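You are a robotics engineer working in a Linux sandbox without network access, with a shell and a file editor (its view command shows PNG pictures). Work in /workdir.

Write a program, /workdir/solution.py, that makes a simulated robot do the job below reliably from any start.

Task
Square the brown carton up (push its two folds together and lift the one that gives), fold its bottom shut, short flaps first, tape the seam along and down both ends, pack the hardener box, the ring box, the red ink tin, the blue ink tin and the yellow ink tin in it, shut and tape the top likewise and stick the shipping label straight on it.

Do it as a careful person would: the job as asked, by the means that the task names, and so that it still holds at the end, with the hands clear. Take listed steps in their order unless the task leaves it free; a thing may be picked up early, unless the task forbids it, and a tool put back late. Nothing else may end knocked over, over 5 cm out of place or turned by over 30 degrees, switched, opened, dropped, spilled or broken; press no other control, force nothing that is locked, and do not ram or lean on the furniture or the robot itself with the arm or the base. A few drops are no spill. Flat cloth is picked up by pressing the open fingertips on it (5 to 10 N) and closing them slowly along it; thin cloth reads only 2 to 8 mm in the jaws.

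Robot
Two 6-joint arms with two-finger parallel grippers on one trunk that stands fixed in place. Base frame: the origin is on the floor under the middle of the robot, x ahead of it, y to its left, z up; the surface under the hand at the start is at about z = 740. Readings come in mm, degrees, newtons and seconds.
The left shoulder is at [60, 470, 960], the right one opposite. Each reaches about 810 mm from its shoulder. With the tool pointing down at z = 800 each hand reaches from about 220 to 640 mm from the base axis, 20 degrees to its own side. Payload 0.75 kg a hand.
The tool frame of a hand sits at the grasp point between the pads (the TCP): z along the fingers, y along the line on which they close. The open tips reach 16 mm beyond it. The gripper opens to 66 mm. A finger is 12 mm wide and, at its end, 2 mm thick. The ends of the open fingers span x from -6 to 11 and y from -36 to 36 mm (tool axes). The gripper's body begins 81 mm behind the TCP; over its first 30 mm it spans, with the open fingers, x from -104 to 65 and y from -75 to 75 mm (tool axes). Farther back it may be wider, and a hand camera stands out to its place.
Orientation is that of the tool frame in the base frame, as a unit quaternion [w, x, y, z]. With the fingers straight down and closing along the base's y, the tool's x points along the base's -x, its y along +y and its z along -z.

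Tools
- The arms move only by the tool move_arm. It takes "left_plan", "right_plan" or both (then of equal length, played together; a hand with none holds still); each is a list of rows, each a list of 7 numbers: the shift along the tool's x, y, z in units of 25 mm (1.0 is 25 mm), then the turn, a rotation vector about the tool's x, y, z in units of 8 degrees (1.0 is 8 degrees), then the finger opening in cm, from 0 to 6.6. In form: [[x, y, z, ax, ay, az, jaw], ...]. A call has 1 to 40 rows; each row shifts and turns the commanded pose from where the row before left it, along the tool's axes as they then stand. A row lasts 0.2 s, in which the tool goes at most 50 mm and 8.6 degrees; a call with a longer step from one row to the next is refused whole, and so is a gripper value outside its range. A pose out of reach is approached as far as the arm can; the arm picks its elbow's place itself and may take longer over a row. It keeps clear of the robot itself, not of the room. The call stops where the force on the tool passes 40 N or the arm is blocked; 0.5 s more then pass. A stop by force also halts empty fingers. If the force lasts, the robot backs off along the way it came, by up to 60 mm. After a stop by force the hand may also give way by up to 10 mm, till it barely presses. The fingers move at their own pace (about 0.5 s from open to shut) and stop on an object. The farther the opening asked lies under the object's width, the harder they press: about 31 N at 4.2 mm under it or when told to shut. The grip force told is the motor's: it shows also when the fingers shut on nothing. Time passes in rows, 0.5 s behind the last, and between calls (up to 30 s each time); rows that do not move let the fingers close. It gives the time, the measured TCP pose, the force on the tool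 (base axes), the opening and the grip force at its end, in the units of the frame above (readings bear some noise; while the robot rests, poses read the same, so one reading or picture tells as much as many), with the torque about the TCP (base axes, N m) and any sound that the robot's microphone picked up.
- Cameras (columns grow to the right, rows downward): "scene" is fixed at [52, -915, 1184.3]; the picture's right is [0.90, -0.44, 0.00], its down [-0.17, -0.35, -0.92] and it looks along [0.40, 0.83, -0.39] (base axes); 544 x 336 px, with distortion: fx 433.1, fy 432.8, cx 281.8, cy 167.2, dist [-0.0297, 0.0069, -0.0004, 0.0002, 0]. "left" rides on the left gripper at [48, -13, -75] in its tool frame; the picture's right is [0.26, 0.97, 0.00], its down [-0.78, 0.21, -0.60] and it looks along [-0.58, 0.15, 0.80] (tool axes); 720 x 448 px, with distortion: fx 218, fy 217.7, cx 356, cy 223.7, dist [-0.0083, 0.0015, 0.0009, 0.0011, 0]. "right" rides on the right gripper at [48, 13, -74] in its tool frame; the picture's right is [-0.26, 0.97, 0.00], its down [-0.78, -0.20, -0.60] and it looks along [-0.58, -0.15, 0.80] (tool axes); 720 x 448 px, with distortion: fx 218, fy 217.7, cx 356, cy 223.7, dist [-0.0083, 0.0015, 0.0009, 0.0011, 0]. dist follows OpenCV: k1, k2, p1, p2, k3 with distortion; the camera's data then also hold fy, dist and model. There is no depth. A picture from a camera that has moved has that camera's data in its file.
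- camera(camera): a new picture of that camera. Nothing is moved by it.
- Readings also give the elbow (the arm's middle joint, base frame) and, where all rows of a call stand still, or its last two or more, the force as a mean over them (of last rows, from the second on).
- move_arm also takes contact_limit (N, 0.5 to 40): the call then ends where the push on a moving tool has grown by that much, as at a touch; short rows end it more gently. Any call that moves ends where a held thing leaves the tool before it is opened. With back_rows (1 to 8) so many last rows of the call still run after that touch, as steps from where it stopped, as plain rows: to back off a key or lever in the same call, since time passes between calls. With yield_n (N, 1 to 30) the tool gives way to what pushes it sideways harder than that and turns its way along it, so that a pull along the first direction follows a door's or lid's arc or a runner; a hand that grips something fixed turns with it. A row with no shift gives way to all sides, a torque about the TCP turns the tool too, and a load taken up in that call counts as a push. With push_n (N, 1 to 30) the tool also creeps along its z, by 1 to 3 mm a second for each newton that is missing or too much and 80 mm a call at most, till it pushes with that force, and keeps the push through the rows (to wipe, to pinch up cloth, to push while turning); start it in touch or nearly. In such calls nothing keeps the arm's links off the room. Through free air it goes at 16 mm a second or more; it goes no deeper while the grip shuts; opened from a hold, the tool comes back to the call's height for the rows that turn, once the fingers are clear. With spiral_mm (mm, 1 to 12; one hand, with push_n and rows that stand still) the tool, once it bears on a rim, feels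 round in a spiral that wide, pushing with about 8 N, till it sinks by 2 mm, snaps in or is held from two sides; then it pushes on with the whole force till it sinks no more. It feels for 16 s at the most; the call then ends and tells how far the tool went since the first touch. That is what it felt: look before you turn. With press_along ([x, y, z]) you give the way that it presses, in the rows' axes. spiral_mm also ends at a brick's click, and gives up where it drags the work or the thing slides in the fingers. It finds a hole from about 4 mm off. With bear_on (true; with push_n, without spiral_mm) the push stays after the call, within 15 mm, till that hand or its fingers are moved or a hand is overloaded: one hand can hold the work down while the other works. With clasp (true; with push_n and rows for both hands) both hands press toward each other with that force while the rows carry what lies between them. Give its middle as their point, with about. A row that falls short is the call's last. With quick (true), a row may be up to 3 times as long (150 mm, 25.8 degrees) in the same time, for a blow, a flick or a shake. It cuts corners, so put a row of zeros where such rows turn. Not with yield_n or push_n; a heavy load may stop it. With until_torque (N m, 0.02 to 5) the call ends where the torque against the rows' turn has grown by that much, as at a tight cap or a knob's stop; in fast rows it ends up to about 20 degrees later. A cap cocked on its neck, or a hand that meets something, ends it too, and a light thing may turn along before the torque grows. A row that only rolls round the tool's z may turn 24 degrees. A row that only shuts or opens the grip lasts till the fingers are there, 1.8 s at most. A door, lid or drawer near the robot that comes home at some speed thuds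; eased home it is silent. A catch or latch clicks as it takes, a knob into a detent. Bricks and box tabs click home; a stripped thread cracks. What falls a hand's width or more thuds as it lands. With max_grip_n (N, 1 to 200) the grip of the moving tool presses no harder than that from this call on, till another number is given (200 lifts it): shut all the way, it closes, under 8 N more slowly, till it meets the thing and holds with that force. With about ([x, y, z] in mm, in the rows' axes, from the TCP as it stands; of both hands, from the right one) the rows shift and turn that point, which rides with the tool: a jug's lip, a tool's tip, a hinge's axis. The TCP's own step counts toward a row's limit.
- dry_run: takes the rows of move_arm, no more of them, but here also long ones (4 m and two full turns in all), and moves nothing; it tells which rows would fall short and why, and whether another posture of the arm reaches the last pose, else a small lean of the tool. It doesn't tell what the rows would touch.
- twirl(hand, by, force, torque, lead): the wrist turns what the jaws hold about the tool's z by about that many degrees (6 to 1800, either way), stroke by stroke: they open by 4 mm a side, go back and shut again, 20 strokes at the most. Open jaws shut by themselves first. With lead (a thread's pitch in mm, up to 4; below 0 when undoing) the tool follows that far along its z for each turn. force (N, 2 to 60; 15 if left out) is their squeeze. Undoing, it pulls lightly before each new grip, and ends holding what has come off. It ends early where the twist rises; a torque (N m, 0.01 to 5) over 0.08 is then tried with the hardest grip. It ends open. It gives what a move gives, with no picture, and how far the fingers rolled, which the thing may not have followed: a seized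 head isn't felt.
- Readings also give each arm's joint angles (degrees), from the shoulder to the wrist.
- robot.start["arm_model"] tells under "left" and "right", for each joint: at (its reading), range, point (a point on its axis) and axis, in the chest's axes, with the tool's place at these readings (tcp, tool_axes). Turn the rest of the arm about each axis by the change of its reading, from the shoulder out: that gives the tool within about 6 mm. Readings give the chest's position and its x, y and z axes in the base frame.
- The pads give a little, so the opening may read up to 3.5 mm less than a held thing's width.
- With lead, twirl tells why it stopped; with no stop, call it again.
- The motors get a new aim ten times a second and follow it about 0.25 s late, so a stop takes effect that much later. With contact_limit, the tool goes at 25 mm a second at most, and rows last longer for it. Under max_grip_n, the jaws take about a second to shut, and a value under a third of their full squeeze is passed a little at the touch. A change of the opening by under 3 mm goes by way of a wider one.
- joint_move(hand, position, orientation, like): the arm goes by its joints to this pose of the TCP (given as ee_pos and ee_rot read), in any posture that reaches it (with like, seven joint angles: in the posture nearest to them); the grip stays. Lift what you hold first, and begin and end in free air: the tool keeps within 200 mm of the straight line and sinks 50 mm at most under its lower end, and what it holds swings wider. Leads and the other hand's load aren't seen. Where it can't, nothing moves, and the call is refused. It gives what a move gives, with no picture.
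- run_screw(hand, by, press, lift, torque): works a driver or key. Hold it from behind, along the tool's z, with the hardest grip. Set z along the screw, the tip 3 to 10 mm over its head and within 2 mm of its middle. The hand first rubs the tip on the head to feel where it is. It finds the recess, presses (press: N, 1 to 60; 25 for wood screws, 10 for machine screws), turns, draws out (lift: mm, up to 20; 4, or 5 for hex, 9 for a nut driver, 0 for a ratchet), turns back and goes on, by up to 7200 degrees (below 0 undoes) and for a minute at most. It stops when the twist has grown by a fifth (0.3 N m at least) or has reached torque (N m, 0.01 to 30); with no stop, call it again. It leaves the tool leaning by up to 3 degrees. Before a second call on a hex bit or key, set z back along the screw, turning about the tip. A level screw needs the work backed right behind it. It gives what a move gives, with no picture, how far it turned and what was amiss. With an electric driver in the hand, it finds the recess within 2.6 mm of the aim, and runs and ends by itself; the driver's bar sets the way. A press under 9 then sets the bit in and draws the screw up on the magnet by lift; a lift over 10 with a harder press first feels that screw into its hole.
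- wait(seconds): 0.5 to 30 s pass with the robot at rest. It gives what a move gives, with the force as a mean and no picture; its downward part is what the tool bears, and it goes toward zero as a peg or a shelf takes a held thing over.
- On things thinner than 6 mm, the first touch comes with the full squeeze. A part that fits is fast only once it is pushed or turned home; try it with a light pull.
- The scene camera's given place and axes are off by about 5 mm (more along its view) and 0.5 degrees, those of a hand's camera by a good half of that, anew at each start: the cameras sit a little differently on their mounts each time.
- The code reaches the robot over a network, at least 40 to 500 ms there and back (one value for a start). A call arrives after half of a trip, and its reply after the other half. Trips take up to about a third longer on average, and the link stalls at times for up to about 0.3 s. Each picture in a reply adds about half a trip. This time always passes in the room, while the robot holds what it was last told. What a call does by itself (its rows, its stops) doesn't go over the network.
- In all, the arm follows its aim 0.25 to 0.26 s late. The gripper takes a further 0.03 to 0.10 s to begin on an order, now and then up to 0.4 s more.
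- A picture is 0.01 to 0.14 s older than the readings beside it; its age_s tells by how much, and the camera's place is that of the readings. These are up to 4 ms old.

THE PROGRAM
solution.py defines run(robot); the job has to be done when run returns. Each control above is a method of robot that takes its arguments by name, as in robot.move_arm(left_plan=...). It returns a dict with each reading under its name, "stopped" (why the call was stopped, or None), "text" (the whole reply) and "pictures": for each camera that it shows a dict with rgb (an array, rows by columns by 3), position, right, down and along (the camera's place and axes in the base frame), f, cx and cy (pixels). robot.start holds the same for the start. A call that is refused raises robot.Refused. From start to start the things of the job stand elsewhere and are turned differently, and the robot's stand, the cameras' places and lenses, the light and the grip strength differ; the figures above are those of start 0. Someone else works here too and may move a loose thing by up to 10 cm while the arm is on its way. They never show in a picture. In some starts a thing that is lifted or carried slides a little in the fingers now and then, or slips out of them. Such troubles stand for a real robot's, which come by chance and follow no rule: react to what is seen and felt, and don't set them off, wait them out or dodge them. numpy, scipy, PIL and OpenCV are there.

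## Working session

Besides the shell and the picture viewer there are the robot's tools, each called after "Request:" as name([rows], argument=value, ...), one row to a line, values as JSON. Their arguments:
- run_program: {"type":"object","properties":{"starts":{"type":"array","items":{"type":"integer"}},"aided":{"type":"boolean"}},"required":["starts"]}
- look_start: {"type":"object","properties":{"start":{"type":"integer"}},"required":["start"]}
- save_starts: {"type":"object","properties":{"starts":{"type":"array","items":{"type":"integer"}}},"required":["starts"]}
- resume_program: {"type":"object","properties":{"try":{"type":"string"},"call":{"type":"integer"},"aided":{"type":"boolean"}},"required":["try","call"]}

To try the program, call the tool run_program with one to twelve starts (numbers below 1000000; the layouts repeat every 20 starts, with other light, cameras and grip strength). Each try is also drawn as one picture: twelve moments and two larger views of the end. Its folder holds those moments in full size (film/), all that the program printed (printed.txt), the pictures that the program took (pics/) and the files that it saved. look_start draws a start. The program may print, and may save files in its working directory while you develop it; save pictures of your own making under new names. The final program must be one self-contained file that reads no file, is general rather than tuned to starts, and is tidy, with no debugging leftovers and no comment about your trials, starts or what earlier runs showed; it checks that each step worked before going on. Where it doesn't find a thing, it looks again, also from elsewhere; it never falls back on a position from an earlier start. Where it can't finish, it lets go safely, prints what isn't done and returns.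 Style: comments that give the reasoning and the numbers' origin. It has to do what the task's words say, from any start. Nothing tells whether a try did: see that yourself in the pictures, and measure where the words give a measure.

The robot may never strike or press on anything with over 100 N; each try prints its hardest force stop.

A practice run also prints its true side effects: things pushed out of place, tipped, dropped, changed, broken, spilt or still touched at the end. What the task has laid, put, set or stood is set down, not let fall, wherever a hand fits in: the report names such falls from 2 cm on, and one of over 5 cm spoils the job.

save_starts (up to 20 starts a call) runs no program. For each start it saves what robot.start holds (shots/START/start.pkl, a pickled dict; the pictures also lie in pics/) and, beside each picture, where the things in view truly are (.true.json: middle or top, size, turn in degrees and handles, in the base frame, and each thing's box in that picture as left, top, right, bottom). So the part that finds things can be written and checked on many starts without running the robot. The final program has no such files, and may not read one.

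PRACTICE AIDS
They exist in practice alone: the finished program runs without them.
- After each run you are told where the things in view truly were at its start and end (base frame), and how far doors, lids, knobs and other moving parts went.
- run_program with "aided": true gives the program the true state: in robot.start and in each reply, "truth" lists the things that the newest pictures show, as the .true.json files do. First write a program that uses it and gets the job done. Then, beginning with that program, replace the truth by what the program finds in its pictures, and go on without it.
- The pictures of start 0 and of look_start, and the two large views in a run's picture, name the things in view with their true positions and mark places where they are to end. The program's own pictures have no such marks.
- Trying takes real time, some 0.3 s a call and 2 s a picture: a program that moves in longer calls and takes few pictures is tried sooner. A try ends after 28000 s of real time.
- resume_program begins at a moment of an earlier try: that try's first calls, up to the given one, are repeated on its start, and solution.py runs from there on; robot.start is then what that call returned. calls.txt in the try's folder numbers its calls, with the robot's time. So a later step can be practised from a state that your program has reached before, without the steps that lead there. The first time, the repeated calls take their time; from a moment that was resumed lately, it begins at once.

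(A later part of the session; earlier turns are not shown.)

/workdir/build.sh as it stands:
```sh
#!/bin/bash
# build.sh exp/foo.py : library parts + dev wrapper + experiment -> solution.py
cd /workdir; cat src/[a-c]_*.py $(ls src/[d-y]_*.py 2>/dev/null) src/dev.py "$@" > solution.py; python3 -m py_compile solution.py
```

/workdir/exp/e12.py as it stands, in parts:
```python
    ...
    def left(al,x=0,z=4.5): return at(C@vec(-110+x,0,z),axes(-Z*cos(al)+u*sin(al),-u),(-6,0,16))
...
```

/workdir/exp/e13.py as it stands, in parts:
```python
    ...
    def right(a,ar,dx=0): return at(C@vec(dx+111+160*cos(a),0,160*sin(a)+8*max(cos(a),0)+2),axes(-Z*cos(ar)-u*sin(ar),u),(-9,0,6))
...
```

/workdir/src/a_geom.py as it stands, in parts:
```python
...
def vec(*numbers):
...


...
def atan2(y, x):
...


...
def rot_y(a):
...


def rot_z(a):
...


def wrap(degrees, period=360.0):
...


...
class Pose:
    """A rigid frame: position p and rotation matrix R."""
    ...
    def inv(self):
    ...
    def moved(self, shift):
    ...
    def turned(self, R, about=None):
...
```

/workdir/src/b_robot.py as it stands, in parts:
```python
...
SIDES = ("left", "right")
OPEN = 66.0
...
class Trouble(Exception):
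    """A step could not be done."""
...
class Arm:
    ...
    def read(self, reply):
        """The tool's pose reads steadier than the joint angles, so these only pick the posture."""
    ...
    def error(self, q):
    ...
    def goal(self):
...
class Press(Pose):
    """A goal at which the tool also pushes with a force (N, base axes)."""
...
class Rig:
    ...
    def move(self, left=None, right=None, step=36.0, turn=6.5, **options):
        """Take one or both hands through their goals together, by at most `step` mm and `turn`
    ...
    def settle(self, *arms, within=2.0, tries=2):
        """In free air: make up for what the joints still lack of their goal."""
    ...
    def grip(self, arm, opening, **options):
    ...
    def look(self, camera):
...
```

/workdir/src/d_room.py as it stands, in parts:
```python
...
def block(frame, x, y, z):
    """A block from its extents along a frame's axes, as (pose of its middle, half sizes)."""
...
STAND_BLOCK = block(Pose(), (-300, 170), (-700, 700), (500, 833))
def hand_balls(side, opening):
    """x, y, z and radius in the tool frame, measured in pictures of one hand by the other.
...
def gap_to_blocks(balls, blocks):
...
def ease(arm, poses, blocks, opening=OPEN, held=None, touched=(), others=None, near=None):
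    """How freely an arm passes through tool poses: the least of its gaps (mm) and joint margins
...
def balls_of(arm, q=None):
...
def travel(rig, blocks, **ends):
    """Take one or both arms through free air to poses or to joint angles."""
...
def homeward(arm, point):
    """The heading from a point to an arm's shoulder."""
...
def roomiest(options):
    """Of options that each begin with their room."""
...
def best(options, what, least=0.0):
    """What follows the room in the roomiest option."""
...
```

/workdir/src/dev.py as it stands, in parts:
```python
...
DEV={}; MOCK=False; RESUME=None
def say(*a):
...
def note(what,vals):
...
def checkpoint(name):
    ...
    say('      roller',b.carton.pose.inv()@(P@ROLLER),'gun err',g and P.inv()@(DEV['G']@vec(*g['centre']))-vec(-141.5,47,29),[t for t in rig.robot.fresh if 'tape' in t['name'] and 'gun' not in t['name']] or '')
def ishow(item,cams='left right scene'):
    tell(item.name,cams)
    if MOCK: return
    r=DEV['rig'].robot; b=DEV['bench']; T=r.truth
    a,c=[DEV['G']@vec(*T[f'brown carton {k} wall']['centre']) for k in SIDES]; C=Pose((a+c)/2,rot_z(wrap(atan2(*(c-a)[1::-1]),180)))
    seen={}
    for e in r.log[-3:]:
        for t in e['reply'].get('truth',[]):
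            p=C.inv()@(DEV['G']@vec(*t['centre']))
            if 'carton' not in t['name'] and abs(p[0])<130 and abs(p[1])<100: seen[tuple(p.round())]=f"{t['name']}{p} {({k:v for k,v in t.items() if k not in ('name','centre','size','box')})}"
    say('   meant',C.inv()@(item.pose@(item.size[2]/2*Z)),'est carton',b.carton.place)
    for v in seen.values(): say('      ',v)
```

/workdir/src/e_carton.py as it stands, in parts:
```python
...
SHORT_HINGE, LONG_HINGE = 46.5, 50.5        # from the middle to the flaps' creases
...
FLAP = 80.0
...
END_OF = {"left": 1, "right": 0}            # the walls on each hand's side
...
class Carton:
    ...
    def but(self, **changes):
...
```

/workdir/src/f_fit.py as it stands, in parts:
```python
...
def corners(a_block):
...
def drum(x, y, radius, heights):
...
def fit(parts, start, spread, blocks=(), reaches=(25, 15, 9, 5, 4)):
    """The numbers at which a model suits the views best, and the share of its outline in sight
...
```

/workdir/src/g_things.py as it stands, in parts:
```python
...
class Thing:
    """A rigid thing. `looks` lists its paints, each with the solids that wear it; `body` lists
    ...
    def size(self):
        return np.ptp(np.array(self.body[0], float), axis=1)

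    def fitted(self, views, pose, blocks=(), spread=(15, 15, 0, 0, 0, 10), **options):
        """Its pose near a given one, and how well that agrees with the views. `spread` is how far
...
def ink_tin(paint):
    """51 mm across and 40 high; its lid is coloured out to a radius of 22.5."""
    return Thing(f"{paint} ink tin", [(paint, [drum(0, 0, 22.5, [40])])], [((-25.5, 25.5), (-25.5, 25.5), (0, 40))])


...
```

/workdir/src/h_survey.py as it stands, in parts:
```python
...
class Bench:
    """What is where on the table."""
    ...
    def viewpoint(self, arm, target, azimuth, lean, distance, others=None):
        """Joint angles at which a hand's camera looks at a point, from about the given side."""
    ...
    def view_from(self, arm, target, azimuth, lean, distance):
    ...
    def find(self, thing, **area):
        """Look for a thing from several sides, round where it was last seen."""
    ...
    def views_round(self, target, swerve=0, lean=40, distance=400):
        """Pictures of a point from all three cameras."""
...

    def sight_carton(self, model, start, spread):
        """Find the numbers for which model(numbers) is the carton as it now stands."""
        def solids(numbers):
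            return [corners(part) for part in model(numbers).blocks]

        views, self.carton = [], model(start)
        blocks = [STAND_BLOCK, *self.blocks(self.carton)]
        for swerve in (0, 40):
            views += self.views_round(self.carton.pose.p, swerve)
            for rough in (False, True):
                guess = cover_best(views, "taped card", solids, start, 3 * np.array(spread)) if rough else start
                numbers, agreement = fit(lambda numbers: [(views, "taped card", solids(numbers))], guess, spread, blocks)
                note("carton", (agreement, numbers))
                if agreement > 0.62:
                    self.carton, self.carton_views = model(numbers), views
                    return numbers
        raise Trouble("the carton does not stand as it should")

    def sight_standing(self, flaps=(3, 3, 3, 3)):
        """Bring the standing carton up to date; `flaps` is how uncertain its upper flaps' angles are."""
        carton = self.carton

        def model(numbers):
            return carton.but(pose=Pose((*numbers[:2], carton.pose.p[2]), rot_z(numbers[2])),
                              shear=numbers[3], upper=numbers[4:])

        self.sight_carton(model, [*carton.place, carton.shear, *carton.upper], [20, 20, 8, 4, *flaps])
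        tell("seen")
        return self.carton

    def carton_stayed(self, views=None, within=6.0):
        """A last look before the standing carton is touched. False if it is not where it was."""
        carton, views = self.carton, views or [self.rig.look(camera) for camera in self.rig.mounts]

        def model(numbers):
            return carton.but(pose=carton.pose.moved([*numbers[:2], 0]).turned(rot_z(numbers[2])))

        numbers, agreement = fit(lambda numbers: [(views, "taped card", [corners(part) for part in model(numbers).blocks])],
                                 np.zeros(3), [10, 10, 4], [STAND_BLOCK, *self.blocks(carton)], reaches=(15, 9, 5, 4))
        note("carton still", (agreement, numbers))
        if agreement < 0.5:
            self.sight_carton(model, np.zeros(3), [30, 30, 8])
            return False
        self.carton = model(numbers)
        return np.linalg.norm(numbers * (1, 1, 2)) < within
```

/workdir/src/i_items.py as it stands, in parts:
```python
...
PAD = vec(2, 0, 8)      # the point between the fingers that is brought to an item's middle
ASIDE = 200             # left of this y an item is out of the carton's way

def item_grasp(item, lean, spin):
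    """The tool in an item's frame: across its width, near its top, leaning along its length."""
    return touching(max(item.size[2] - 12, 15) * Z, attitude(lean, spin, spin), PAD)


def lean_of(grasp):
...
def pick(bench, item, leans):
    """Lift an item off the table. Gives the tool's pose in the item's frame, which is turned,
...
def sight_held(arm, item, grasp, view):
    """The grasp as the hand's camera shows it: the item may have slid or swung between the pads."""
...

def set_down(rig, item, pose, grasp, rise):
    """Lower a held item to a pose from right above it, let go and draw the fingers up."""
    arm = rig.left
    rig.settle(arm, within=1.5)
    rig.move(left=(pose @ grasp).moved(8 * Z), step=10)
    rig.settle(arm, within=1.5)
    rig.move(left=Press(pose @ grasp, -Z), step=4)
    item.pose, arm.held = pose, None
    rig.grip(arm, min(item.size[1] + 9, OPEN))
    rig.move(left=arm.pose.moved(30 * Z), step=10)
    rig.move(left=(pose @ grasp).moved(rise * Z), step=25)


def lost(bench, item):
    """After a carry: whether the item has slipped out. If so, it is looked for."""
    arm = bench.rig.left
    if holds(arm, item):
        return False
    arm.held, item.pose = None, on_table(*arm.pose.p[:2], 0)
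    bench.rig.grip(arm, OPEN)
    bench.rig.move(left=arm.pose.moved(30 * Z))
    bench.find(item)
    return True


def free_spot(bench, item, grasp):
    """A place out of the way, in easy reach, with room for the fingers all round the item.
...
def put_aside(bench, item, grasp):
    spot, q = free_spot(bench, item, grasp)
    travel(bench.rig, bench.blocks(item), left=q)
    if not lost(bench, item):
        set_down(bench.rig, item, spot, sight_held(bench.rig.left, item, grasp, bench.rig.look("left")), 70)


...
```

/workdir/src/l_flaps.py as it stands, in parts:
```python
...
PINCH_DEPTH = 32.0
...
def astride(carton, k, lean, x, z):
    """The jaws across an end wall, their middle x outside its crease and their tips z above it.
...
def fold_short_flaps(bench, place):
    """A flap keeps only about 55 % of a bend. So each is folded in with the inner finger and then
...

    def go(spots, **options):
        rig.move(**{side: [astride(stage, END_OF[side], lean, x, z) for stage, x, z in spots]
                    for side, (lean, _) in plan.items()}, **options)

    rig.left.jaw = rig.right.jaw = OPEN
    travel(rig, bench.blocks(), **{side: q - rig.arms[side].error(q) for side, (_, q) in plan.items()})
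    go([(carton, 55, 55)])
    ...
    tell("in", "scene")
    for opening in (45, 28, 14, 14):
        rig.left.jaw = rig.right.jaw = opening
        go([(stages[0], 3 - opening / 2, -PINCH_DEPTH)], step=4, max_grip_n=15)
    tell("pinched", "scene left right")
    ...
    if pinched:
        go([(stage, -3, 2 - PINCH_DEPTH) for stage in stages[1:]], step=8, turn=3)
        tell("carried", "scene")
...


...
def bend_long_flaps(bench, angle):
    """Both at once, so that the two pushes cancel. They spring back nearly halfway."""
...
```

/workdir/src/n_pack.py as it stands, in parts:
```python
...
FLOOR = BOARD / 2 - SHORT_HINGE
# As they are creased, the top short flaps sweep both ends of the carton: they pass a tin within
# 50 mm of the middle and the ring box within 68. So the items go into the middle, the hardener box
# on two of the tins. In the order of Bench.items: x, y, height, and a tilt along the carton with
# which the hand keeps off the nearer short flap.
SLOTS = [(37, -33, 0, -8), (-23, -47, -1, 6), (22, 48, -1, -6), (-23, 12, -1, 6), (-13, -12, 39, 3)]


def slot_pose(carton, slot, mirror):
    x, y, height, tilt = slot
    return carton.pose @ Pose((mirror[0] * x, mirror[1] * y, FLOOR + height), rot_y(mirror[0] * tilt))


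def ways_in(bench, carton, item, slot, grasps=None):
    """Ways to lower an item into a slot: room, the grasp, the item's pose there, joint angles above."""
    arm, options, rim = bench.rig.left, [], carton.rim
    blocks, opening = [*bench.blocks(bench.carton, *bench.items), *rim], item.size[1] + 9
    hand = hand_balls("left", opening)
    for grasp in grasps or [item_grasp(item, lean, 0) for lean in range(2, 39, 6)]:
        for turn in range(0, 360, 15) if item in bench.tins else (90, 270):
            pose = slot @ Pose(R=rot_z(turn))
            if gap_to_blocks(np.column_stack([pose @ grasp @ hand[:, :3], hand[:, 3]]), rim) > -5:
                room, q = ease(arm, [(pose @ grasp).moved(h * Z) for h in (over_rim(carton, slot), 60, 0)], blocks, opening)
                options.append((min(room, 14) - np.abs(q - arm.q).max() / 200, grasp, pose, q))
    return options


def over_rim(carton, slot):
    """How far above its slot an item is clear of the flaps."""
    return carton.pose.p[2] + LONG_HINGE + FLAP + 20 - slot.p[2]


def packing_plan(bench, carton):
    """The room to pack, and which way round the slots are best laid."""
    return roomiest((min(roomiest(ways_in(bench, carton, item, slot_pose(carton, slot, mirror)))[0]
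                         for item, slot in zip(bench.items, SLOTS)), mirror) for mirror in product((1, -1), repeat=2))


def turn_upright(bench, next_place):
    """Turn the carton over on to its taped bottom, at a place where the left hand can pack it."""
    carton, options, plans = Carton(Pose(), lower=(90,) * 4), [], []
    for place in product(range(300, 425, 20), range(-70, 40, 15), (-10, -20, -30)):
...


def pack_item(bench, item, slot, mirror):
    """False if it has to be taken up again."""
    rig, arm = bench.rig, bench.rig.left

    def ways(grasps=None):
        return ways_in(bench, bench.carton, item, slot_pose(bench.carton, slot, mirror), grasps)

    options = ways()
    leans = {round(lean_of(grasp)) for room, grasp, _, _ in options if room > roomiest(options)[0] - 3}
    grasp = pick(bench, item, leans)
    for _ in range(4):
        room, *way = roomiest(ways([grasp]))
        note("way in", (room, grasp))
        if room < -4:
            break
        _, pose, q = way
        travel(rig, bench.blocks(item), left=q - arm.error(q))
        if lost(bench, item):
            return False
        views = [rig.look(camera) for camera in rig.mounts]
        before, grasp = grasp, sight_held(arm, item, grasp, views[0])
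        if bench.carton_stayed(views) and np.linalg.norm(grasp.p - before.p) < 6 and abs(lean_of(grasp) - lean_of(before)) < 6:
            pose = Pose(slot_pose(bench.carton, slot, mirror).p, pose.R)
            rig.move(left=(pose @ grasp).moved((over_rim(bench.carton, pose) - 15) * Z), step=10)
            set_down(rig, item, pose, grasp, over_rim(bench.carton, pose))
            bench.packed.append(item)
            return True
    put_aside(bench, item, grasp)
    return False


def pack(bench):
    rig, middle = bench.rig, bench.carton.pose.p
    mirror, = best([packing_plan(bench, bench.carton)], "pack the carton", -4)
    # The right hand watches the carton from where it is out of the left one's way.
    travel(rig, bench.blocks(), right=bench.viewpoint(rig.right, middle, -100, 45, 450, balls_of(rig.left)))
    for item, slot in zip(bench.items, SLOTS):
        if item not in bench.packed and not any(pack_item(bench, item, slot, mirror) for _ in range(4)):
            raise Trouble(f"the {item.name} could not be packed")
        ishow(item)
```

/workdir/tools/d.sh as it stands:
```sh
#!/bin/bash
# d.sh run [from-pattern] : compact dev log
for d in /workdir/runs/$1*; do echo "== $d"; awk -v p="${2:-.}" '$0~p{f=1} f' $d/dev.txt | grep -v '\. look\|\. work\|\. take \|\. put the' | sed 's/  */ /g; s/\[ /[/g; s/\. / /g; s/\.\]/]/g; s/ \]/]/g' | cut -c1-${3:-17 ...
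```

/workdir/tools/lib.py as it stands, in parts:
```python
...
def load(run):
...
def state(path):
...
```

Request:
resume_program(try="053_start14", call=255, aided=true)

```text
start 14: the program ran to its end; ended at 601 s after 136 calls; force stops 0; side effects: none; picture: runs/054_start14/film.png
truly, at the start (base frame, mm): brown carton middle [430.0, -120.0, 742.0], turned -90.0 degrees; hardener box middle [532.0, 246.0, 756.0], turned 84.0 degrees; brown carton inside top [385.0, -120.0, 823.0], turned -90.0 degrees; ring box middle [452.0, 120.0, 752.0], turned -109.0 degrees; ink tin middle [364.0, 134.0, 760.0], turned 41.0 degrees; ink tin middle [356.0, 317.0, 760.0], turned -73.0 degrees; ink tin middle [320.0, 224.0, 760.0], turned -2.0 degrees; shipping label middle [570.0, 110.0, 815.0], turned -90.0 degrees; brown carton left bottom flap middle [343.0, -90.0, 748.0], turned to 0.0 degrees (shut 90.0, open 0.0); brown carton front bottom flap middle [339.0, -120.0, 742.0], turned to 0.0 degrees (shut 90.0, open 0.0); brown carton left wall middle [430.0, -90.0, 748.0], turned to 2.0 degrees (shut 90.0, open 0.0); brown carton back bottom flap middle [339.0, -280.0, 751.0], turned to 0.0 degrees (shut 90.0, open 0.0); label feeder middle [596.0, 110.0, 777.0], turned -90.0 degrees; brown carton left top flap middle [517.0, -90.0, 748.0], turned to 0.0 degrees (shut 90.0, open 0.0); brown carton back wall middle [430.0, -280.0, 751.0], turned to 178.0 degrees (shut 90.0, open 0.0); brown carton front top flap middle [521.0, -120.0, 742.0], turned to 0.0 degrees (shut 90.0, open 0.0)
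truly, at the end (base frame, mm): brown carton middle [345.0, -81.0, 792.0], turned 161.0 degrees; hardener box middle [532.0, 246.0, 756.0], turned 84.0 degrees; brown carton inside top [371.0, -3.0, 748.0], turned 161.0 degrees; ring box middle [400.0, -50.0, 759.0], turned -107.0 degrees; ink tin middle [333.0, -46.0, 766.0], turned 58.0 degrees; ink tin middle [394.0, 37.0, 769.0], turned 101.0 degrees; ink tin middle [348.0, 11.0, 767.0], turned -172.0 degrees; shipping label middle [570.0, 110.0, 815.0], turned -90.0 degrees; brown carton back top flap middle [405.0, 90.0, 880.0], turned to -24.7 degrees (shut 90.0, open 0.0); brown carton right top flap middle [266.0, 33.0, 880.0], turned to -0.0 degrees (shut 90.0, open 0.0); brown carton front top flap middle [339.0, -97.0, 880.0], turned to -24.3 degrees (shut 90.0, open 0.0); brown carton left top flap middle [478.0, -40.0, 880.0], turned to -0.0 degrees (shut 90.0, open 0.0); brown carton back wall middle [400.0, 73.0, 792.0], turned to 89.4 degrees (shut 90.0, open 0.0); brown carton right wall middle [267.0, 33.0, 792.0], turned to 90.6 degrees (shut 90.0, open 0.0); brown carton left wall middle [478.0, -40.0, 792.0], turned to 90.6 degrees (shut 90.0, open 0.0); brown carton right bottom flap middle [305.0, 19.0, 746.0], turned to 90.0 degrees (shut 90.0, open 0.0)
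truly, parts that move: brown carton left bottom flap turns from 90 (shut) to 0 (open) degrees: 0 at the start, 0 to 94.2 on the way, 90 at the end; brown carton front bottom flap turns from 90 (shut) to 0 (open) degrees: 0 at the start, 0 to 90.5 on the way, 90.3 at the end; brown carton left wall turns from 90 (shut) to 0 (open) degrees: 2 at the start, 2 to 90.8 on the way, 90.6 at the end; brown carton back bottom flap turns from 90 (shut) to 0 (open) degrees: 0 at the start, 0 to 90.5 on the way, 90.1 at the end; brown carton left top flap turns from 90 (shut) to 0 (open) degrees: 0 at the start, 0 to 0 on the way, -0 at the end; brown carton back wall turns from 90 (shut) to 0 (open) degrees: 178 at the start, 89.2 to 178 on the way, 89.4 at the end; brown carton front top flap turns from 90 (shut) to 0 (open) degrees: 0 at the start, -53.5 to 4.3 on the way, -24.3 at the end; brown carton right bottom flap turns from 90 (shut) to 0 (open) degrees: 94.4 at the start, 90 to 94.4 on the way, 90 at the end
Traceback (most recent call last):
  File "solution.py", line 2261, in run
  File "solution.py", line 2288, in main
  File "solution.py", line 2171, in pack
  File "solution.py", line 2278, in ishow
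KeyError: 'centre'
```

```bash
cd /workdir && tools/d.sh 054
```

```text
== /workdir/runs/054_start14
[255 382s]  tape the carton 16.91 [400 -60 -28]
[255 382s]  top tape [400 -60 -28]
[255 382s]  turn the carton upright 9.74
[260 406s] clasp: L err[3.9 1.7 1.8] F[-0 12 1] w66 R err[2.1 -0 0.9] F[-7 -10 3] w66 | C[382 -80 871] y-28.7 W 91/91 B 94 94 90 90 T -0 -0 1 0
[262 412s] mid: L err[2 0.5 1.4] F[-1 11 2] w66 R err[1.6 0.4 2.2] F[-6 -10 3] w66 | C[373 -40 874] y-179.5 W 91/91 B 93 92 90 90 T -0 -0 1 0
[264 418s] over: L err[1 0.1 1.6] F[8 5 -4] w66 R err[-0.7 0.9 -1.1] F[-3 -6 -4] w66 | C[362 3 816] y160.2 W 91/91 B 92 92 90 90 T -0 -0 1 0
[265 421s]  place [360 5 -20]
[270 431s]  carton 0.73 [362 2 -20 -0 1 -1 0 1]
[270 431s] seen: L err[0.6 1.7 6.1] F[3 -2 0] w66 R err[0.7 -3.6 -1.5] F[0 0 -2] w66 | C[363 2 792] y160.1 W 91/91 B 91 92 90 90 T -0 -0 1 0
[271 432s] CHECKPOINT upright wall=58
[271 432s]  bend the long flaps 14.24
[284 451s] bent: L err[1.1 1.3 3.9] F[-1 -5 6] w0 R err[0.4 0.1 2.2] F[2 5 4] w0 | C[364 -0 792] y161.3 W 91/91 B 91 91 90 90 T -0 -0 -54 -54
[289 459s]  carton 0.75 [363 -1 -19 -0 1 1 -18 -24]
[289 459s] seen: L err[-0.1 3.1 4.2] F[2 -3 1] w0 R err[-1.1 -0.6 -2] F[4 2 0] w0 | C[364 -0 792] y161.3 W 91/91 B 91 91 90 90 T -0 -0 -24 -25
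[290 460s] CHECKPOINT flared wall=135
[290 460s]  pack the carton 6.08
[293 465s]  ring box 1.00 [0.4 -1.1 0]
[301 474s]  way in 6.34 P[2 -0 24]z[-0.44, 0.0, -0.9]y-0
[305 479s]  held 0.99 [1.5 -0.6 -1.4] -0.59
[305 479s]  carton still 0.67 [4.4 -1.7 -1.7]
[316 492s] ring box: L err[-0.2 1.1 -3.7] F[0 -1 -2] w65 R err[-4.3 -1.4 -0.7] F[1 1 0] w0 | C[364 -1 792] y161.5 W 91/91 B 90 91 90 90? T -0 -0 -24 -25
[316 492s] meant [38.3 -34.7 -32.6] est carton [367.5 -2.3 -20.3]
[316 492s] ring box[38.1 -33.9 -33] {'yaw': -108.0, 'tilt': 0, 'foot_top_z': [747.0, 771.0]}
[318 496s]  red ink tin 0.96 [2.7 -3 0]
[324 503s]  way in 11.34 P[2 0 37]z[-0.44, -0.0, -0.9]y-0
[328 507s]  held 0.95 [1.7 -0.4 -1.9] -1.63
[328 507s]  carton still 0.66 [0.7 0.2 0.3]
[340 521s] red ink tin: L err[0.1 -2.3 2.9] F[0 -1 -1] w60 R err[-4.5 -1.8 -0.2] F[0 0 -1] w0 | C[371 -3 792] y162.0 W 91/91 B 90 90 90 90? T -0 -0 -24 -25
[340 521s] meant [-25.5 -45.8 -25.6] est carton [368.2 -2.1 -20]
[340 521s] ring box[41.9 -33.9 -33] {'yaw': -107.0, 'tilt': 0, 'foot_top_z': [747.0, 771.0]}
[340 521s] ink tin[-22.9 -48.3 -25] {'yaw': 54.0, 'tilt': 7, 'foot_top_z': [743.0, 790.0]}
[342 527s]  blue ink tin 0.96 [0 -2.5 0]
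[347 534s]  way in 4.33 P[1 0 36]z[-0.53, -0.0, -0.85]y-0
[352 545s]  held 0.87 [0.3 -0 0.8] 0.58
[352 545s]  carton still 0.60 [1.7 -1.3 0.7]
[365 560s] blue ink tin: L err[3.4 -1.7 -0.2] F[1 -1 -3] w60 R err[-4.6 -1.8 -0] F[-0 -1 0] w0 | C[371 -3 792] y162.0 W 91/91 B 90 90? 90 90 T -0 -0 -24 -25
[365 560s] meant [20 47.4 -25.6] est carton [369.9 -3.3 -19.3]
[365 560s] ink tin[20.7 42.2 -26] {'yaw': 86.0, 'tilt': 6, 'foot_top_z': [743.0, 790.0]}
[367 566s]  yellow ink tin 0.92 [-1.7 -0.1 0]
[373 574s]  way in 9.99 P[-1 -0 36]z[-0.14, 0.0, -0.99]y-0
[378 586s]  held 0.68 [-2 -0.4 1.4] 0.22
[378 586s]  carton still 0.68 [-0.1 -1.1 1.6]
[391 601s] yellow ink tin: L err[5.4 2.8 -13.3] F[-0 -1 -1] w60 R err[-4.6 -2 0.2] F[-1 -0 -0] w0 | C[374 -3 792] y161.5 W 91/91 B 90? 90 90? 90? T -0 -0 -24 -25
[391 601s] Traceback (most recent call last):
 File "solution.py", line 2261, in run
 File "solution.py", line 2288, in main
 File "solution.py", line 2171, in pack
 File "solution.py", line 2278, in ishow
KeyError: 'centre'
```

```bash
cd /workdir; R=runs/054_start14; python3 tools/mont.py tmp/m.png 3 0.62 $R/c303_left.png $R/c326_left.png $R/c350_left.png $R/c389_left.png $R/c390_right.png $R/c391_scene.png; python3 - <<'E'
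exec(open('/workdir/tools/lib.py').read())
st,L=load('/workdir/runs/054_start14')
for e in L[-3:]:
    for t in e['reply']['truth']:
        if 'centre' not in t or 'tin' in t['name'] or 'inside' in t['name']: print(t)
E
```

```text
{'name': 'brown carton inside', 'top': [371.0, -3.0, 748.0], 'size': [208.0, 148.0], 'yaw': 161.0}
{'name': 'ink tin', 'centre': [333.0, -46.0, 766.0], 'size': [51.0, 51.0, 40.0], 'yaw': 58.0, 'tilt': 7, 'foot_top_z': [743.0, 790.0]}
{'name': 'ink tin', 'centre': [394.0, 37.0, 769.0], 'size': [51.0, 51.0, 40.0], 'yaw': 101.0, 'tilt': 90, 'foot_top_z': [739.0, 799.0]}
{'name': 'ink tin', 'centre': [348.0, 11.0, 767.0], 'size': [51.0, 51.0, 40.0], 'yaw': -172.0, 'tilt': 8, 'foot_top_z': [742.0, 792.0]}
{'name': 'brown carton inside', 'top': [371.0, -3.0, 748.0], 'size': [208.0, 148.0], 'yaw': 161.0}
{'name': 'ink tin', 'centre': [333.0, -46.0, 766.0], 'size': [51.0, 51.0, 40.0], 'yaw': 58.0, 'tilt': 7, 'foot_top_z': [743.0, 790.0]}
{'name': 'ink tin', 'centre': [394.0, 37.0, 769.0], 'size': [51.0, 51.0, 40.0], 'yaw': 101.0, 'tilt': 90, 'foot_top_z': [739.0, 799.0]}
{'name': 'ink tin', 'centre': [348.0, 11.0, 767.0], 'size': [51.0, 51.0, 40.0], 'yaw': -172.0, 'tilt': 8, 'foot_top_z': [742.0, 792.0]}
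{'name': 'brown carton inside', 'top': [371.0, -3.0, 748.0], 'size': [208.0, 148.0], 'yaw': 161.0}
{'name': 'ink tin', 'centre': [333.0, -46.0, 766.0], 'size': [51.0, 51.0, 40.0], 'yaw': 58.0, 'tilt': 7, 'foot_top_z': [743.0, 790.0]}
{'name': 'ink tin', 'centre': [394.0, 37.0, 769.0], 'size': [51.0, 51.0, 40.0], 'yaw': 101.0, 'tilt': 90, 'foot_top_z': [739.0, 799.0]}
{'name': 'ink tin', 'centre': [348.0, 11.0, 767.0], 'size': [51.0, 51.0, 40.0], 'yaw': -172.0, 'tilt': 8, 'foot_top_z': [742.0, 792.0]}
```

View /workdir/tmp/m.png

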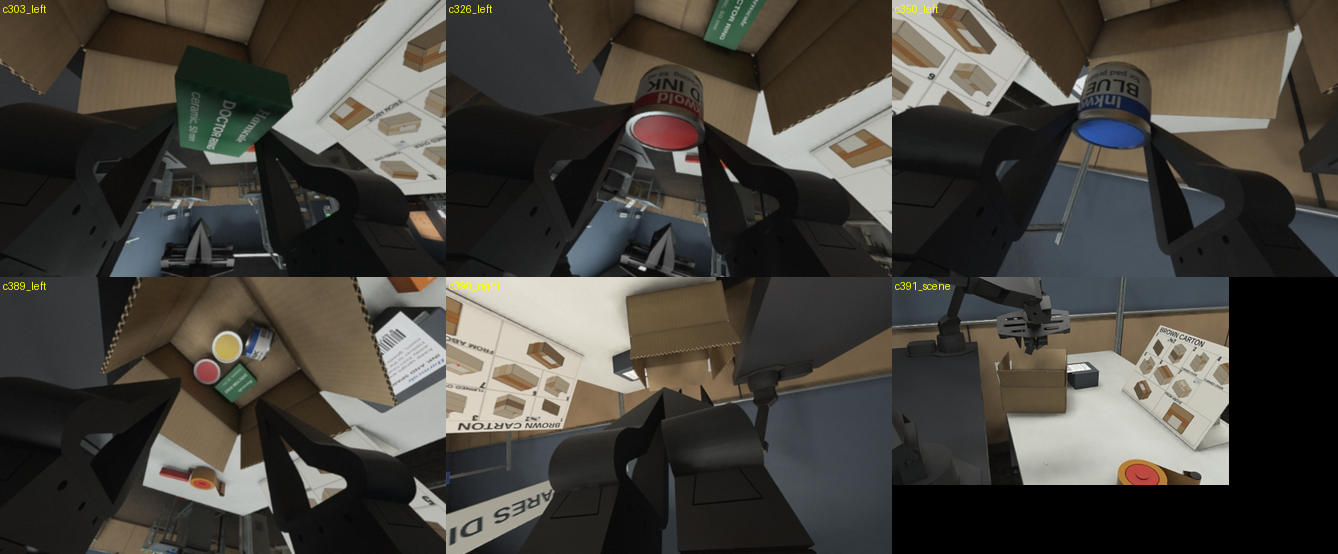

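```bash
cd /workdir && cat > tmp/t30.py <<'E'
exec(open('/workdir/tools/lib.py').read())
D=state(sys.argv[1]); rig=D['rig']; a=rig.left
st,L=load('/workdir/runs/'+sys.argv[2]); C=Pose((364,-1,792.25),rot_z(-18.5))
for e in L:
    n=e['n']
    if n>341: C=Pose((371,-3,792.25),rot_z(-18))
    if e['call']=='move_arm' and any(lo<=n<=hi for lo,hi in ((308,313),(331,337),(355,362),(381,388))):
        a.read(e['reply']); P=C.inv()@a.pose
        print(n,len(e['kw']['left_plan']),'pad',P@PAD,'spin %.0f'%P.yaw,'z',P.R[:,2].round(2).tolist(),'w',a.width,'F',a.force,'tips',P@vec(2,a.width/2,16),P@vec(2,-a.width/2,16))
E
python3 tmp/t30.py 054_start14/ck_flared.pkl 054_start14 | sed 's/  */ /g'
```

```text
308 2 pad [ 39.7 -34.5 150.5] spin 86 z [0.13, -0.42, -0.9] w 54.7 F [ 0.1 -0.3 0.4] tips [ 67.8 -37.8 147.2] [ 13.7 -38.1 139.5]
309 17 pad [ 37.1 -34.7 -21.1] spin 86 z [0.13, -0.43, -0.9] w 54.7 F [ 0.9 -0.2 1.3] tips [ 65.2 -38. -24.4] [ 11.1 -38.2 -32. ]
310 2 pad [ 36.8 -35. -29.3] spin 86 z [0.13, -0.43, -0.89] w 54.7 F [ 0.3 -0.1 2. ] tips [ 64.9 -38.5 -32.6] [ 10.7 -38.4 -40.3]
311 1 pad [ 36. -34.5 -31.1] spin 86 z [0.12, -0.43, -0.9] w 64.6 F [-0.6 0.9 1.8] tips [ 68.9 -38. -33.9] [ 4.9 -37.9 -42.7]
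312 3 pad [ 34.2 -31.6 -3.8] spin 87 z [0.12, -0.42, -0.9] w 64.6 F [ 4.5 -5. -2.6] tips [ 67.2 -34.7 -6.7] [ 3.2 -35.2 -15.3]
313 7 pad [ 37.6 -34.5 162.1] spin 87 z [0.12, -0.43, -0.9] w 64.6 F [ 0.2 -1.4 -1.8] tips [ 70.6 -37.8 159.3] [ 6.6 -38.1 150.6]
331 2 pad [-15.1 -49.5 164.8] spin 91 z [-0.1, -0.41, -0.9] w 50.0 F [ 3.5 -4.2 -1.8] tips [ 8.9 -53.6 155.1] [-40.8 -52. 160.1]
332 18 pad [-16.7 -49.6 -8.5] spin 91 z [-0.11, -0.41, -0.91] w 50.0 F [-2.3 3.4 0.5] tips [ 7.2 -53.7 -18.4] [-42.5 -52.1 -13.1]
333 2 pad [-17. -48.9 -11.7] spin 91 z [-0.1, -0.41, -0.91] w 50.0 F [ 0.4 -1.3 -1.5] tips [ 7.1 -52.8 -21.5] [-42.7 -51.4 -16.4]
334 2 pad [-16.8 -49.7 -16.2] spin 91 z [-0.1, -0.41, -0.9] w 50.0 F [0.6 0.2 2.7] tips [ 7.2 -53.7 -25.9] [-42.5 -52.3 -20.9]
335 1 pad [-18.8 -49.1 -19.2] spin 91 z [-0.11, -0.41, -0.91] w 60.2 F [-1.9 3. 1.8] tips [ 10.2 -53.4 -29.7] [-49.6 -51.4 -23.3]
336 3 pad [-18.7 -48.4 9.2] spin 91 z [-0.11, -0.41, -0.91] w 60.2 F [ 2.6 -3.4 -1.4] tips [ 10.4 -52.4 -1.2] [-49.4 -50.9 5.1]
337 7 pad [-15.9 -50.7 180.9] spin 91 z [-0.1, -0.41, -0.91] w 60.2 F [ 0.2 -0.7 -1.4] tips [ 13.3 -54.9 170.7] [-46.6 -53.1 176.6]
355 2 pad [ 21.7 45.6 168.1] spin -118 z [0.38, 0.45, -0.81] w 50.0 F [ 1.7 -4.9 -1.9] tips [ 3.7 62.4 159. ] [ 45.8 36. 164.2]
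356 18 pad [22. 45.1 -4. ] spin -118 z [0.38, 0.44, -0.81] w 50.0 F [-0.3 1.3 0.5] tips [ 4. 61.9 -13.2] [46.1 35.4 -7.8]
357 2 pad [19.6 47.2 -6.3] spin -118 z [0.37, 0.45, -0.81] w 50.0 F [ 0.8 -0.8 -0.2] tips [ 1.5 64.1 -15.1] [ 43.6 37.5 -10.4]
358 2 pad [20.5 48. -7.7] spin -119 z [0.37, 0.45, -0.81] w 50.0 F [-2.9 5.4 1. ] tips [ 2.5 64.9 -16.4] [ 44.6 38.3 -11.9]
359 2 pad [ 22.6 45.8 -16.4] spin -118 z [0.38, 0.45, -0.81] w 50.0 F [-1.6 1.5 0.3] tips [ 4.6 62.6 -25.4] [ 46.7 36.1 -20.4]
360 1 pad [ 22.9 46.3 -15.9] spin -118 z [0.38, 0.45, -0.81] w 59.8 F [-0.5 1. 0.3] tips [ 0.8 65.7 -25.4] [ 51.2 34.1 -19.3]
361 4 pad [24.9 44.8 12.8] spin -118 z [0.38, 0.45, -0.81] w 59.8 F [ 0. -0.9 -2.2] tips [ 2.7 64.1 3.3] [53.1 32.6 9.4]
362 7 pad [ 23.4 47.3 179.5] spin -118 z [0.37, 0.45, -0.81] w 59.8 F [ 0.9 -1.1 -2.6] tips [ 1.2 66.7 170.1] [ 51.6 35.1 175.9]
381 2 pad [-21.9 11.5 162.3] spin 119 z [-0.03, -0.13, -0.99] w 50.0 F [ 5.5 -7.3 0.1] tips [ -0.4 22.5 152.1] [-44. -1.5 156.6]
382 17 pad [-22.6 8.7 1.2] spin 119 z [-0.02, -0.13, -0.99] w 50.0 F [-2.3 1.7 8.5] tips [-0.9 19.6 -8.9] [-44.6 -4.3 -4.6]
383 2 pad [-19.7 6.5 0.6] spin 119 z [-0.02, -0.14, -0.99] w 50.0 F [-8.2 7.2 10.2] tips [ 2. 17.4 -9.3] [-41.7 -6.4 -5.3]
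384 2 pad [-21.4 6.2 -0.2] spin 119 z [-0.03, -0.13, -0.99] w 50.0 F [-5.2 2. 15.5] tips [ 0.3 17. -10.3] [-43.6 -6.6 -5.9]
385 2 pad [-25.6 3.5 -12.6] spin 119 z [-0.04, -0.13, -0.99] w 50.0 F [-0.6 -1.6 -0.2] tips [ -4. 14.2 -22.9] [-47.9 -9.2 -18.1]
386 1 pad [-25.4 7.3 -18.4] spin 119 z [-0.04, -0.13, -0.99] w 60.2 F [ 1.1 -1.6 0. ] tips [ 0.6 20.6 -29.2] [-52.1 -8. -23.4]
387 3 pad [-25.8 10.2 0.9] spin 119 z [-0.05, -0.12, -0.99] w 60.2 F [-0.2 -0.4 -2.8] tips [ -0.1 23.8 -10.1] [-52.5 -5.2 -3.9]
388 7 pad [-17.1 16.4 166.1] spin 120 z [-0.05, -0.11, -0.99] w 60.2 F [-0.1 -1. -1.4] tips [ 8.6 30.2 155.2] [-43.6 0.8 161.2]
```

```bash
cd /workdir && python3 - <<'E'
s=open('src/g_things.py').read()
s=s.replace('''        return np.ptp(np.array(self.body[0], float), axis=1)''','''        return np.ptp(np.array(self.body, float), axis=(0, 2))''')
s=s.replace('''    return Thing(f"{paint} ink tin", [(paint, [drum(0, 0, 22.5, [40])])], [((-25.5, 25.5), (-25.5, 25.5), (0, 40))])''',
'''    body = [((-x, x), (-y, y), (0, 40)) for x, y in ((25.5, 10), (19.5, 19.5), (10, 25.5))]
    return Thing(f"{paint} ink tin", [(paint, [drum(0, 0, 22.5, [40])])], body)''')
open('src/g_things.py','w').write(s)

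s=open('src/i_items.py').read()
s=s.replace("max(item.size[2] - 12, 15) * Z","(0.5 * item.size[2] + 0.007 * item.size[2] ** 2) * Z") if False else s
s=s.replace("max(item.size[2] - 12, 15) * Z","(item.size[2] - 9) * Z")
i,j=s.index('def set_down'),s.index('def lost')
s=s[:i]+'''def set_down(rig, item, pose, grasp, rise, sideways=np.zeros(3)):
    """Lower a held item from right above a pose, or from a little to its side, let go and draw
    the fingers up. False, with the item still in hand, if something is in the way."""
    arm, down = rig.left, pose @ grasp
    rig.move(left=down.moved(sideways + 52 * Z), step=15)
    rig.settle(arm, within=1.2)
    rig.move(left=[down.moved(sideways + 8 * Z), down.moved(7 * Z)], step=7)
    if arm.force[2] > 5 and arm.pose.p[2] > arm.goal.p[2] + 6:
        rig.move(left=down.moved(rise * Z), step=15)
        return False
    rig.move(left=Press(down, -Z), step=4)
    item.pose, arm.held = pose, None
    rig.grip(arm, item.size[1] + RELEASE)
    rig.move(left=arm.pose.moved(30 * Z), step=8)
    rig.move(left=down.moved(rise * Z), step=25)
    return True


'''+s[j:]
s=s.replace("ASIDE = 200 ","RELEASE = 8             # how much wider than an item the jaws open to let it go\nASIDE = 200 ")
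s=s.replace('''    spot, q = free_spot(bench, item, grasp)
    travel(bench.rig, bench.blocks(item), left=q)
    if not lost(bench, item):
        set_down(bench.rig, item, spot, sight_held(bench.rig.left, item, grasp, bench.rig.look("left")), 70)
''','''    rig = bench.rig
    for _ in range(3):
        spot, q = free_spot(bench, item, grasp)
        travel(rig, bench.blocks(item), left=q)
        if lost(bench, item) or set_down(rig, item, spot, sight_held(rig.left, item, grasp, rig.look("left")), 70):
            return
        for other in bench.items:
            if other not in (item, *bench.packed):
                bench.find(other)
    raise Trouble(f"the {item.name} could not be set down")
''')
open('src/i_items.py','w').write(s)

s=open('src/h_survey.py').read()
s=s.replace('''    def sight_carton(self, model, start, spread):
        """Find the numbers for which model(numbers) is the carton as it now stands."""''','''    def sight_carton(self, model, start, spread, views=()):
        """Find the numbers for which model(numbers) is the carton as it now stands. Unless the
        given views show that, the hands go and look."""''')
s=s.replace('''        views, self.carton = [], model(start)
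''','''        self.carton = model(start)
''').replace('''        for swerve in (0, 40):
            views += self.views_round(self.carton.pose.p, swerve)
''','''        for swerve in (None, 0, 40)[not views:]:
            if swerve is not None:
                views = [*views, *self.views_round(self.carton.pose.p, swerve)]
''')
s=s.replace("def sight_standing(self, flaps=(3, 3, 3, 3)):","def sight_standing(self, flaps=(3, 3, 3, 3), views=()):").replace("[20, 20, 8, 4, *flaps])","[20, 20, 8, 4, *flaps], views)")
s=s[:s.index('    def carton_stayed')]+'''    def carton_stayed(self, views=None):
        """A last look before the standing carton is touched, good to about 5 mm. False, with the
        carton found anew, if it is not where it was."""
        carton, views = self.carton, views or [self.rig.look(camera) for camera in self.rig.mounts]

        def model(numbers):
            return carton.but(pose=carton.pose.moved([*numbers[:2], 0]).turned(rot_z(numbers[2])))

        numbers, agreement = fit(lambda numbers: [(views, "taped card", [corners(part) for part in model(numbers).blocks])],
                                 np.zeros(3), [10, 10, 4], [STAND_BLOCK, *self.blocks(carton)], reaches=(15, 9, 5, 4))
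        note("carton still", (agreement, numbers))
        if agreement > 0.45 and np.linalg.norm(numbers * (1, 1, 2)) < 8:
            return True
        self.sight_carton(model, np.zeros(3), [30, 30, 8])
        return False
'''
open('src/h_survey.py','w').write(s)

s=open('src/n_pack.py').read()
i,j=s.index('# As they are creased'),s.index('def turn_upright')
s=s[:i]+'''# As they are creased, the top short flaps sweep both ends of the carton: they pass a tin within
# 50 mm of the middle and the ring box within 68. So the items go into the middle, the hardener box
# on two of the tins. In the order of Bench.items: x, y, height, the tilt that the edges of the
# bottom flaps give them, and how far off along y they come down, to keep off their neighbours.
SLOTS = [(38, -33, 0, -8, 0), (-24, -51, -1, 4, 9), (-24, 2, -1, 4, 12), (24, 47, -1, -6, 0), (-13, -12, 38, 5, 0)]


def slot_pose(slot, mirror):
    """In the carton's frame: the item's pose, and the way to where it comes down."""
    x, y, height, tilt, off = slot
    return Pose((mirror[0] * x, mirror[1] * y, FLOOR + height), rot_y(mirror[0] * tilt)), mirror[1] * off * Y


def over_rim(slot):
    """How far above its slot an item is clear of the flaps."""
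    return LONG_HINGE + FLAP + 20 - FLOOR - slot[2]


def ways_in(bench, carton, item, slot, mirror, grasps=None):
    """Ways to lower an item into a slot: room, the grasp, the item's pose there, joint angles above."""
    arm, options, rim = bench.rig.left, [], carton.rim
    blocks, opening = [*bench.blocks(bench.carton, *bench.items), *rim], item.size[1] + RELEASE
    contents = [block(carton.pose @ other.pose, *extents) for other in bench.packed for extents in other.body]
    hand, (place, sideways) = hand_balls("left", opening), slot_pose(slot, mirror)
    for grasp in grasps or [item_grasp(item, lean, 0) for lean in range(2, 39, 6)]:
        for turn in range(0, 360, 15) if item in bench.tins else (90, 270):
            pose = place @ Pose(R=rot_z(turn))
            way = [carton.pose @ pose.moved(off) @ grasp for off in (sideways + over_rim(slot) * Z, sideways + 7 * Z, 0)]
            balls = np.column_stack([way[-1] @ hand[:, :3], hand[:, 3]])
            if gap_to_blocks(balls, rim) > -5:
                room, q = ease(arm, way, blocks, opening)
                # A finger may graze a neighbour, which gives way.
                room = min(room, 14, gap_to_blocks(balls, contents) + 8)
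                options.append((room - np.abs(q - arm.q).max() / 200, grasp, pose, q))
    return options


def packing_plan(bench, carton):
    """The room to pack, and which way round the slots are best laid."""
    return roomiest((min(roomiest(ways_in(bench, carton, item, slot, mirror))[0] for item, slot in zip(bench.items, SLOTS)), mirror)
                    for mirror in product((1, -1), repeat=2))


'''+s[j:]
s=s[:s.index('def pack_item')]+'''def pack_item(bench, item, slot, mirror):
    """False if it has to be taken up again. Once packed, its pose is kept in the carton's frame."""
    rig, arm = bench.rig, bench.rig.left
    options = ways_in(bench, bench.carton, item, slot, mirror)
    grasp = pick(bench, item, {round(lean_of(option[1])) for option in options if option[0] > roomiest(options)[0] - 3})
    for _ in range(4):
        room, *way = roomiest(ways_in(bench, bench.carton, item, slot, mirror, [grasp]))
        note("way in", (room, lean_of(grasp), way and way[1].yaw))
        if room < -4:
            break
        _, pose, q = way
        travel(rig, bench.blocks(item), left=q - arm.error(q))
        if lost(bench, item):
            return False
        views = [rig.look(camera) for camera in rig.mounts]
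        before, grasp = grasp, sight_held(arm, item, grasp, views[0])
        if bench.carton_stayed(views) and np.linalg.norm(grasp.p - before.p) < 6 and abs(lean_of(grasp) - lean_of(before)) < 6:
            frame = bench.carton.pose
            if set_down(rig, item, frame @ pose, grasp, over_rim(slot), frame.R @ slot_pose(slot, mirror)[1]):
                item.pose = pose
                bench.packed.append(item)
                return True
    put_aside(bench, item, grasp)
    return False


def look_inside(bench):
    """From above, the left hand sees best where the carton and its contents are."""
    rig, middle = bench.rig, bench.carton.pose.p
    rig.left.jaw = OPEN
    above = bench.view_from(rig.left, middle, homeward(rig.left, middle), 8, 350)
    carton = bench.sight_standing((0.5, 0.5, 8, 8), [above, rig.look("right")])
    for item in bench.packed:
        blocks = [block(carton.pose @ other.pose, *extents) for other in bench.packed if other is not item for extents in other.body]
        pose, agreement = item.fitted([above], carton.pose @ item.pose, [*blocks, *carton.rim], reaches=(9, 5, 3))
        note(item.name, (agreement, carton.pose.inv() @ pose.p))
        if agreement > 0.5:
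            item.pose = carton.pose.inv() @ pose


def pack(bench):
    rig = bench.rig
    # The right hand watches the carton from where it is out of the left one's way.
    rig.right.jaw = OPEN
    travel(rig, bench.blocks(), right=bench.viewpoint(rig.right, bench.carton.pose.p, -100, 45, 450, balls_of(rig.left)))
    look_inside(bench)
    mirror, = best([packing_plan(bench, bench.carton)], "pack the carton", -4)
    for item, slot in zip(bench.items, SLOTS):
        if not any(pack_item(bench, item, slot, mirror) for _ in range(4)):
            raise Trouble(f"the {item.name} could not be packed")
        look_inside(bench)
        ishow(item)
'''
open('src/n_pack.py','w').write(s)
s=open('src/dev.py').read()
s=s[:s.index('def ishow')]+'''def ishow(item=None):
    if MOCK: return
    r=DEV['rig'].robot; b=DEV['bench']; T=r.truth
    if 'G' not in DEV: return
    a,c=[DEV['G']@vec(*T[f'brown carton {k} wall']['centre']) for k in SIDES]; C=Pose((a+c)/2,rot_z(wrap(atan2(*(c-a)[1::-1]),180)))
    seen={}
    for e in r.log[-3:]:
        for t in e['reply'].get('truth',[]) if e['reply']['pictures'] else []:
            if 'centre' not in t: continue
            p=C.inv()@(DEV['G']@vec(*t['centre']))
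            if 'carton' not in t['name'] and abs(p[0])<130 and abs(p[1])<100: seen[tuple(p.round())]=f"{t['name'][:4]}{p.round()}t{t.get('tilt')}"
    say('   true',*seen.values())
'''
open('src/dev.py','w').write(s)
E
cat > exp/p7.py <<'E'

RESUME='054_start14/ck_flared.pkl'
def main(bench):
    for t in bench.tins: t.body=ink_tin('red').body
    place=DEV['place']
    pack(bench); checkpoint('packed')
    fold_short_flaps(bench,place); bench.sight_standing((15,15,5,5)); ishow(); checkpoint('short2')
    bend_long_flaps(bench,89); bench.sight_standing((1,1,15,15)); checkpoint('long2')
E
./build.sh exp/p7.py; python3 tools/mock.py 14 | grep 'way in\|mock\|line\|rror\|pack the'
```

```text
[294 4s]  . pack the carton 6.44
[300 15s]  . way in 5.86 26.00 90.00
[319 50s]  . way in 7.66 26.00 75.03
[338 82s]  . way in 11.71 8.00 119.94
[357 112s]  . way in 4.47 26.00 -119.86
[376 144s]  . way in 11.82 8.00 90.00
14 mock: robot time 220 s, 94 calls, 38 pics, cpu 3.4 s
```

```bash
cd /workdir && python3 - <<'E'
s=open('src/l_flaps.py').read()
s=s.replace('''    def go(spots, **options):
        rig.move(**{side: [astride(stage, END_OF[side], lean, x, z) for stage, x, z in spots]''','''    def go(spots, push=0.0, **options):
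        rig.move(**{side: [Press(astride(stage, END_OF[side], lean, x, z), -push * Z) for stage, x, z in spots]''')
s=s.replace('''    for opening in (45, 28, 14, 14):
        rig.left.jaw = rig.right.jaw = opening
        go([(stages[0], 3 - opening / 2, -PINCH_DEPTH)], step=4, max_grip_n=15)''','''    for opening in (45, 28, 14, 14):        # wall and flap form a wedge that would squeeze the hands up
        rig.left.jaw = rig.right.jaw = opening
        go([(stages[0], 3 - opening / 2, -PINCH_DEPTH)], 2.0, step=4, max_grip_n=15)''')
s=s.replace("for stage in stages[1:]], step=8, turn=3)","for stage in stages[1:]], 2.0, step=8, turn=3)")
open('src/l_flaps.py','w').write(s)
E
./build.sh exp/p7.py
```

```text
(no output)
```

Request:
resume_program(try="054_start14", call=290, aided=true)

```text
start 14: the program ran to its end; ended at 715 s after 173 calls; force stops 0; side effects: none; picture: runs/055_start14/film.png
truly, at the start (base frame, mm): brown carton middle [430.0, -120.0, 742.0], turned -90.0 degrees; hardener box middle [532.0, 246.0, 756.0], turned 84.0 degrees; brown carton inside top [385.0, -120.0, 823.0], turned -90.0 degrees; ring box middle [452.0, 120.0, 752.0], turned -109.0 degrees; ink tin middle [364.0, 134.0, 760.0], turned 41.0 degrees; ink tin middle [356.0, 317.0, 760.0], turned -73.0 degrees; ink tin middle [320.0, 224.0, 760.0], turned -2.0 degrees; shipping label middle [570.0, 110.0, 815.0], turned -90.0 degrees; brown carton left bottom flap middle [343.0, -90.0, 748.0], turned to 0.0 degrees (shut 90.0, open 0.0); brown carton front bottom flap middle [339.0, -120.0, 742.0], turned to 0.0 degrees (shut 90.0, open 0.0); brown carton left wall middle [430.0, -90.0, 748.0], turned to 2.0 degrees (shut 90.0, open 0.0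); brown carton back bottom flap middle [339.0, -280.0, 751.0], turned to 0.0 degrees (shut 90.0, open 0.0); label feeder middle [596.0, 110.0, 777.0], turned -90.0 degrees; brown carton left top flap middle [517.0, -90.0, 748.0], turned to 0.0 degrees (shut 90.0, open 0.0); brown carton back wall middle [430.0, -280.0, 751.0], turned to 178.0 degrees (shut 90.0, open 0.0); brown carton front top flap middle [521.0, -120.0, 742.0], turned to 0.0 degrees (shut 90.0, open 0.0)
truly, at the end (base frame, mm): brown carton middle [353.0, -130.0, 792.0], turned 151.0 degrees; hardener box middle [377.0, -67.0, 802.0], turned 62.0 degrees; ink tin middle [430.0, -28.0, 766.0], turned 119.0 degrees; shipping label middle [570.0, 110.0, 815.0], turned -90.0 degrees; brown carton front top flap middle [367.0, -105.0, 872.0], turned to 44.2 degrees (shut 90.0, open 0.0); brown carton back top flap middle [421.0, -13.0, 872.0], turned to 44.6 degrees (shut 90.0, open 0.0); brown carton right top flap middle [332.0, -25.0, 835.0], turned to 95.4 degrees (shut 90.0, open 0.0); brown carton left top flap middle [456.0, -93.0, 841.0], turned to 87.3 degrees (shut 90.0, open 0.0); brown carton right wall middle [297.0, -4.0, 792.0], turned to 90.6 degrees (shut 90.0, open 0.0); brown carton back wall middle [435.0, 12.0, 792.0], turned to 89.4 degrees (shut 90.0, open 0.0); brown carton left wall middle [492.0, -114.0, 792.0], turned to 90.6 degrees (shut 90.0, open 0.0); brown carton front bottom flap middle [373.0, -94.0, 742.0], turned to 90.1 degrees (shut 90.0, open 0.0); red tape gun middle [468.0, -524.0, 769.0], turned 10.0 degrees; label feeder middle [596.0, 110.0, 777.0], turned -90.0 degrees
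truly, parts that move: brown carton left bottom flap turns from 90 (shut) to 0 (open) degrees: 0 at the start, 0 to 94.1 on the way, 89.8 at the end; brown carton front bottom flap turns from 90 (shut) to 0 (open) degrees: 0 at the start, 0 to 90.4 on the way, 90.1 at the end; brown carton left wall turns from 90 (shut) to 0 (open) degrees: 2 at the start, 2 to 90.6 on the way, 90.6 at the end; brown carton back bottom flap turns from 90 (shut) to 0 (open) degrees: 0 at the start, 0 to 90.5 on the way, 90.1 at the end; brown carton left top flap turns from 90 (shut) to 0 (open) degrees: 0 at the start, 0 to 146.2 on the way, 87.3 at the end; brown carton back wall turns from 90 (shut) to 0 (open) degrees: 178 at the start, 89.4 to 178 on the way, 89.4 at the end; brown carton front top flap turns from 90 (shut) to 0 (open) degrees: 0 at the start, -53.5 to 89.8 on the way, 44.2 at the end; brown carton right bottom flap turns from 90 (shut) to 0 (open) degrees: 94.4 at the start, 89.8 to 94.4 on the way, 89.8 at the end
```

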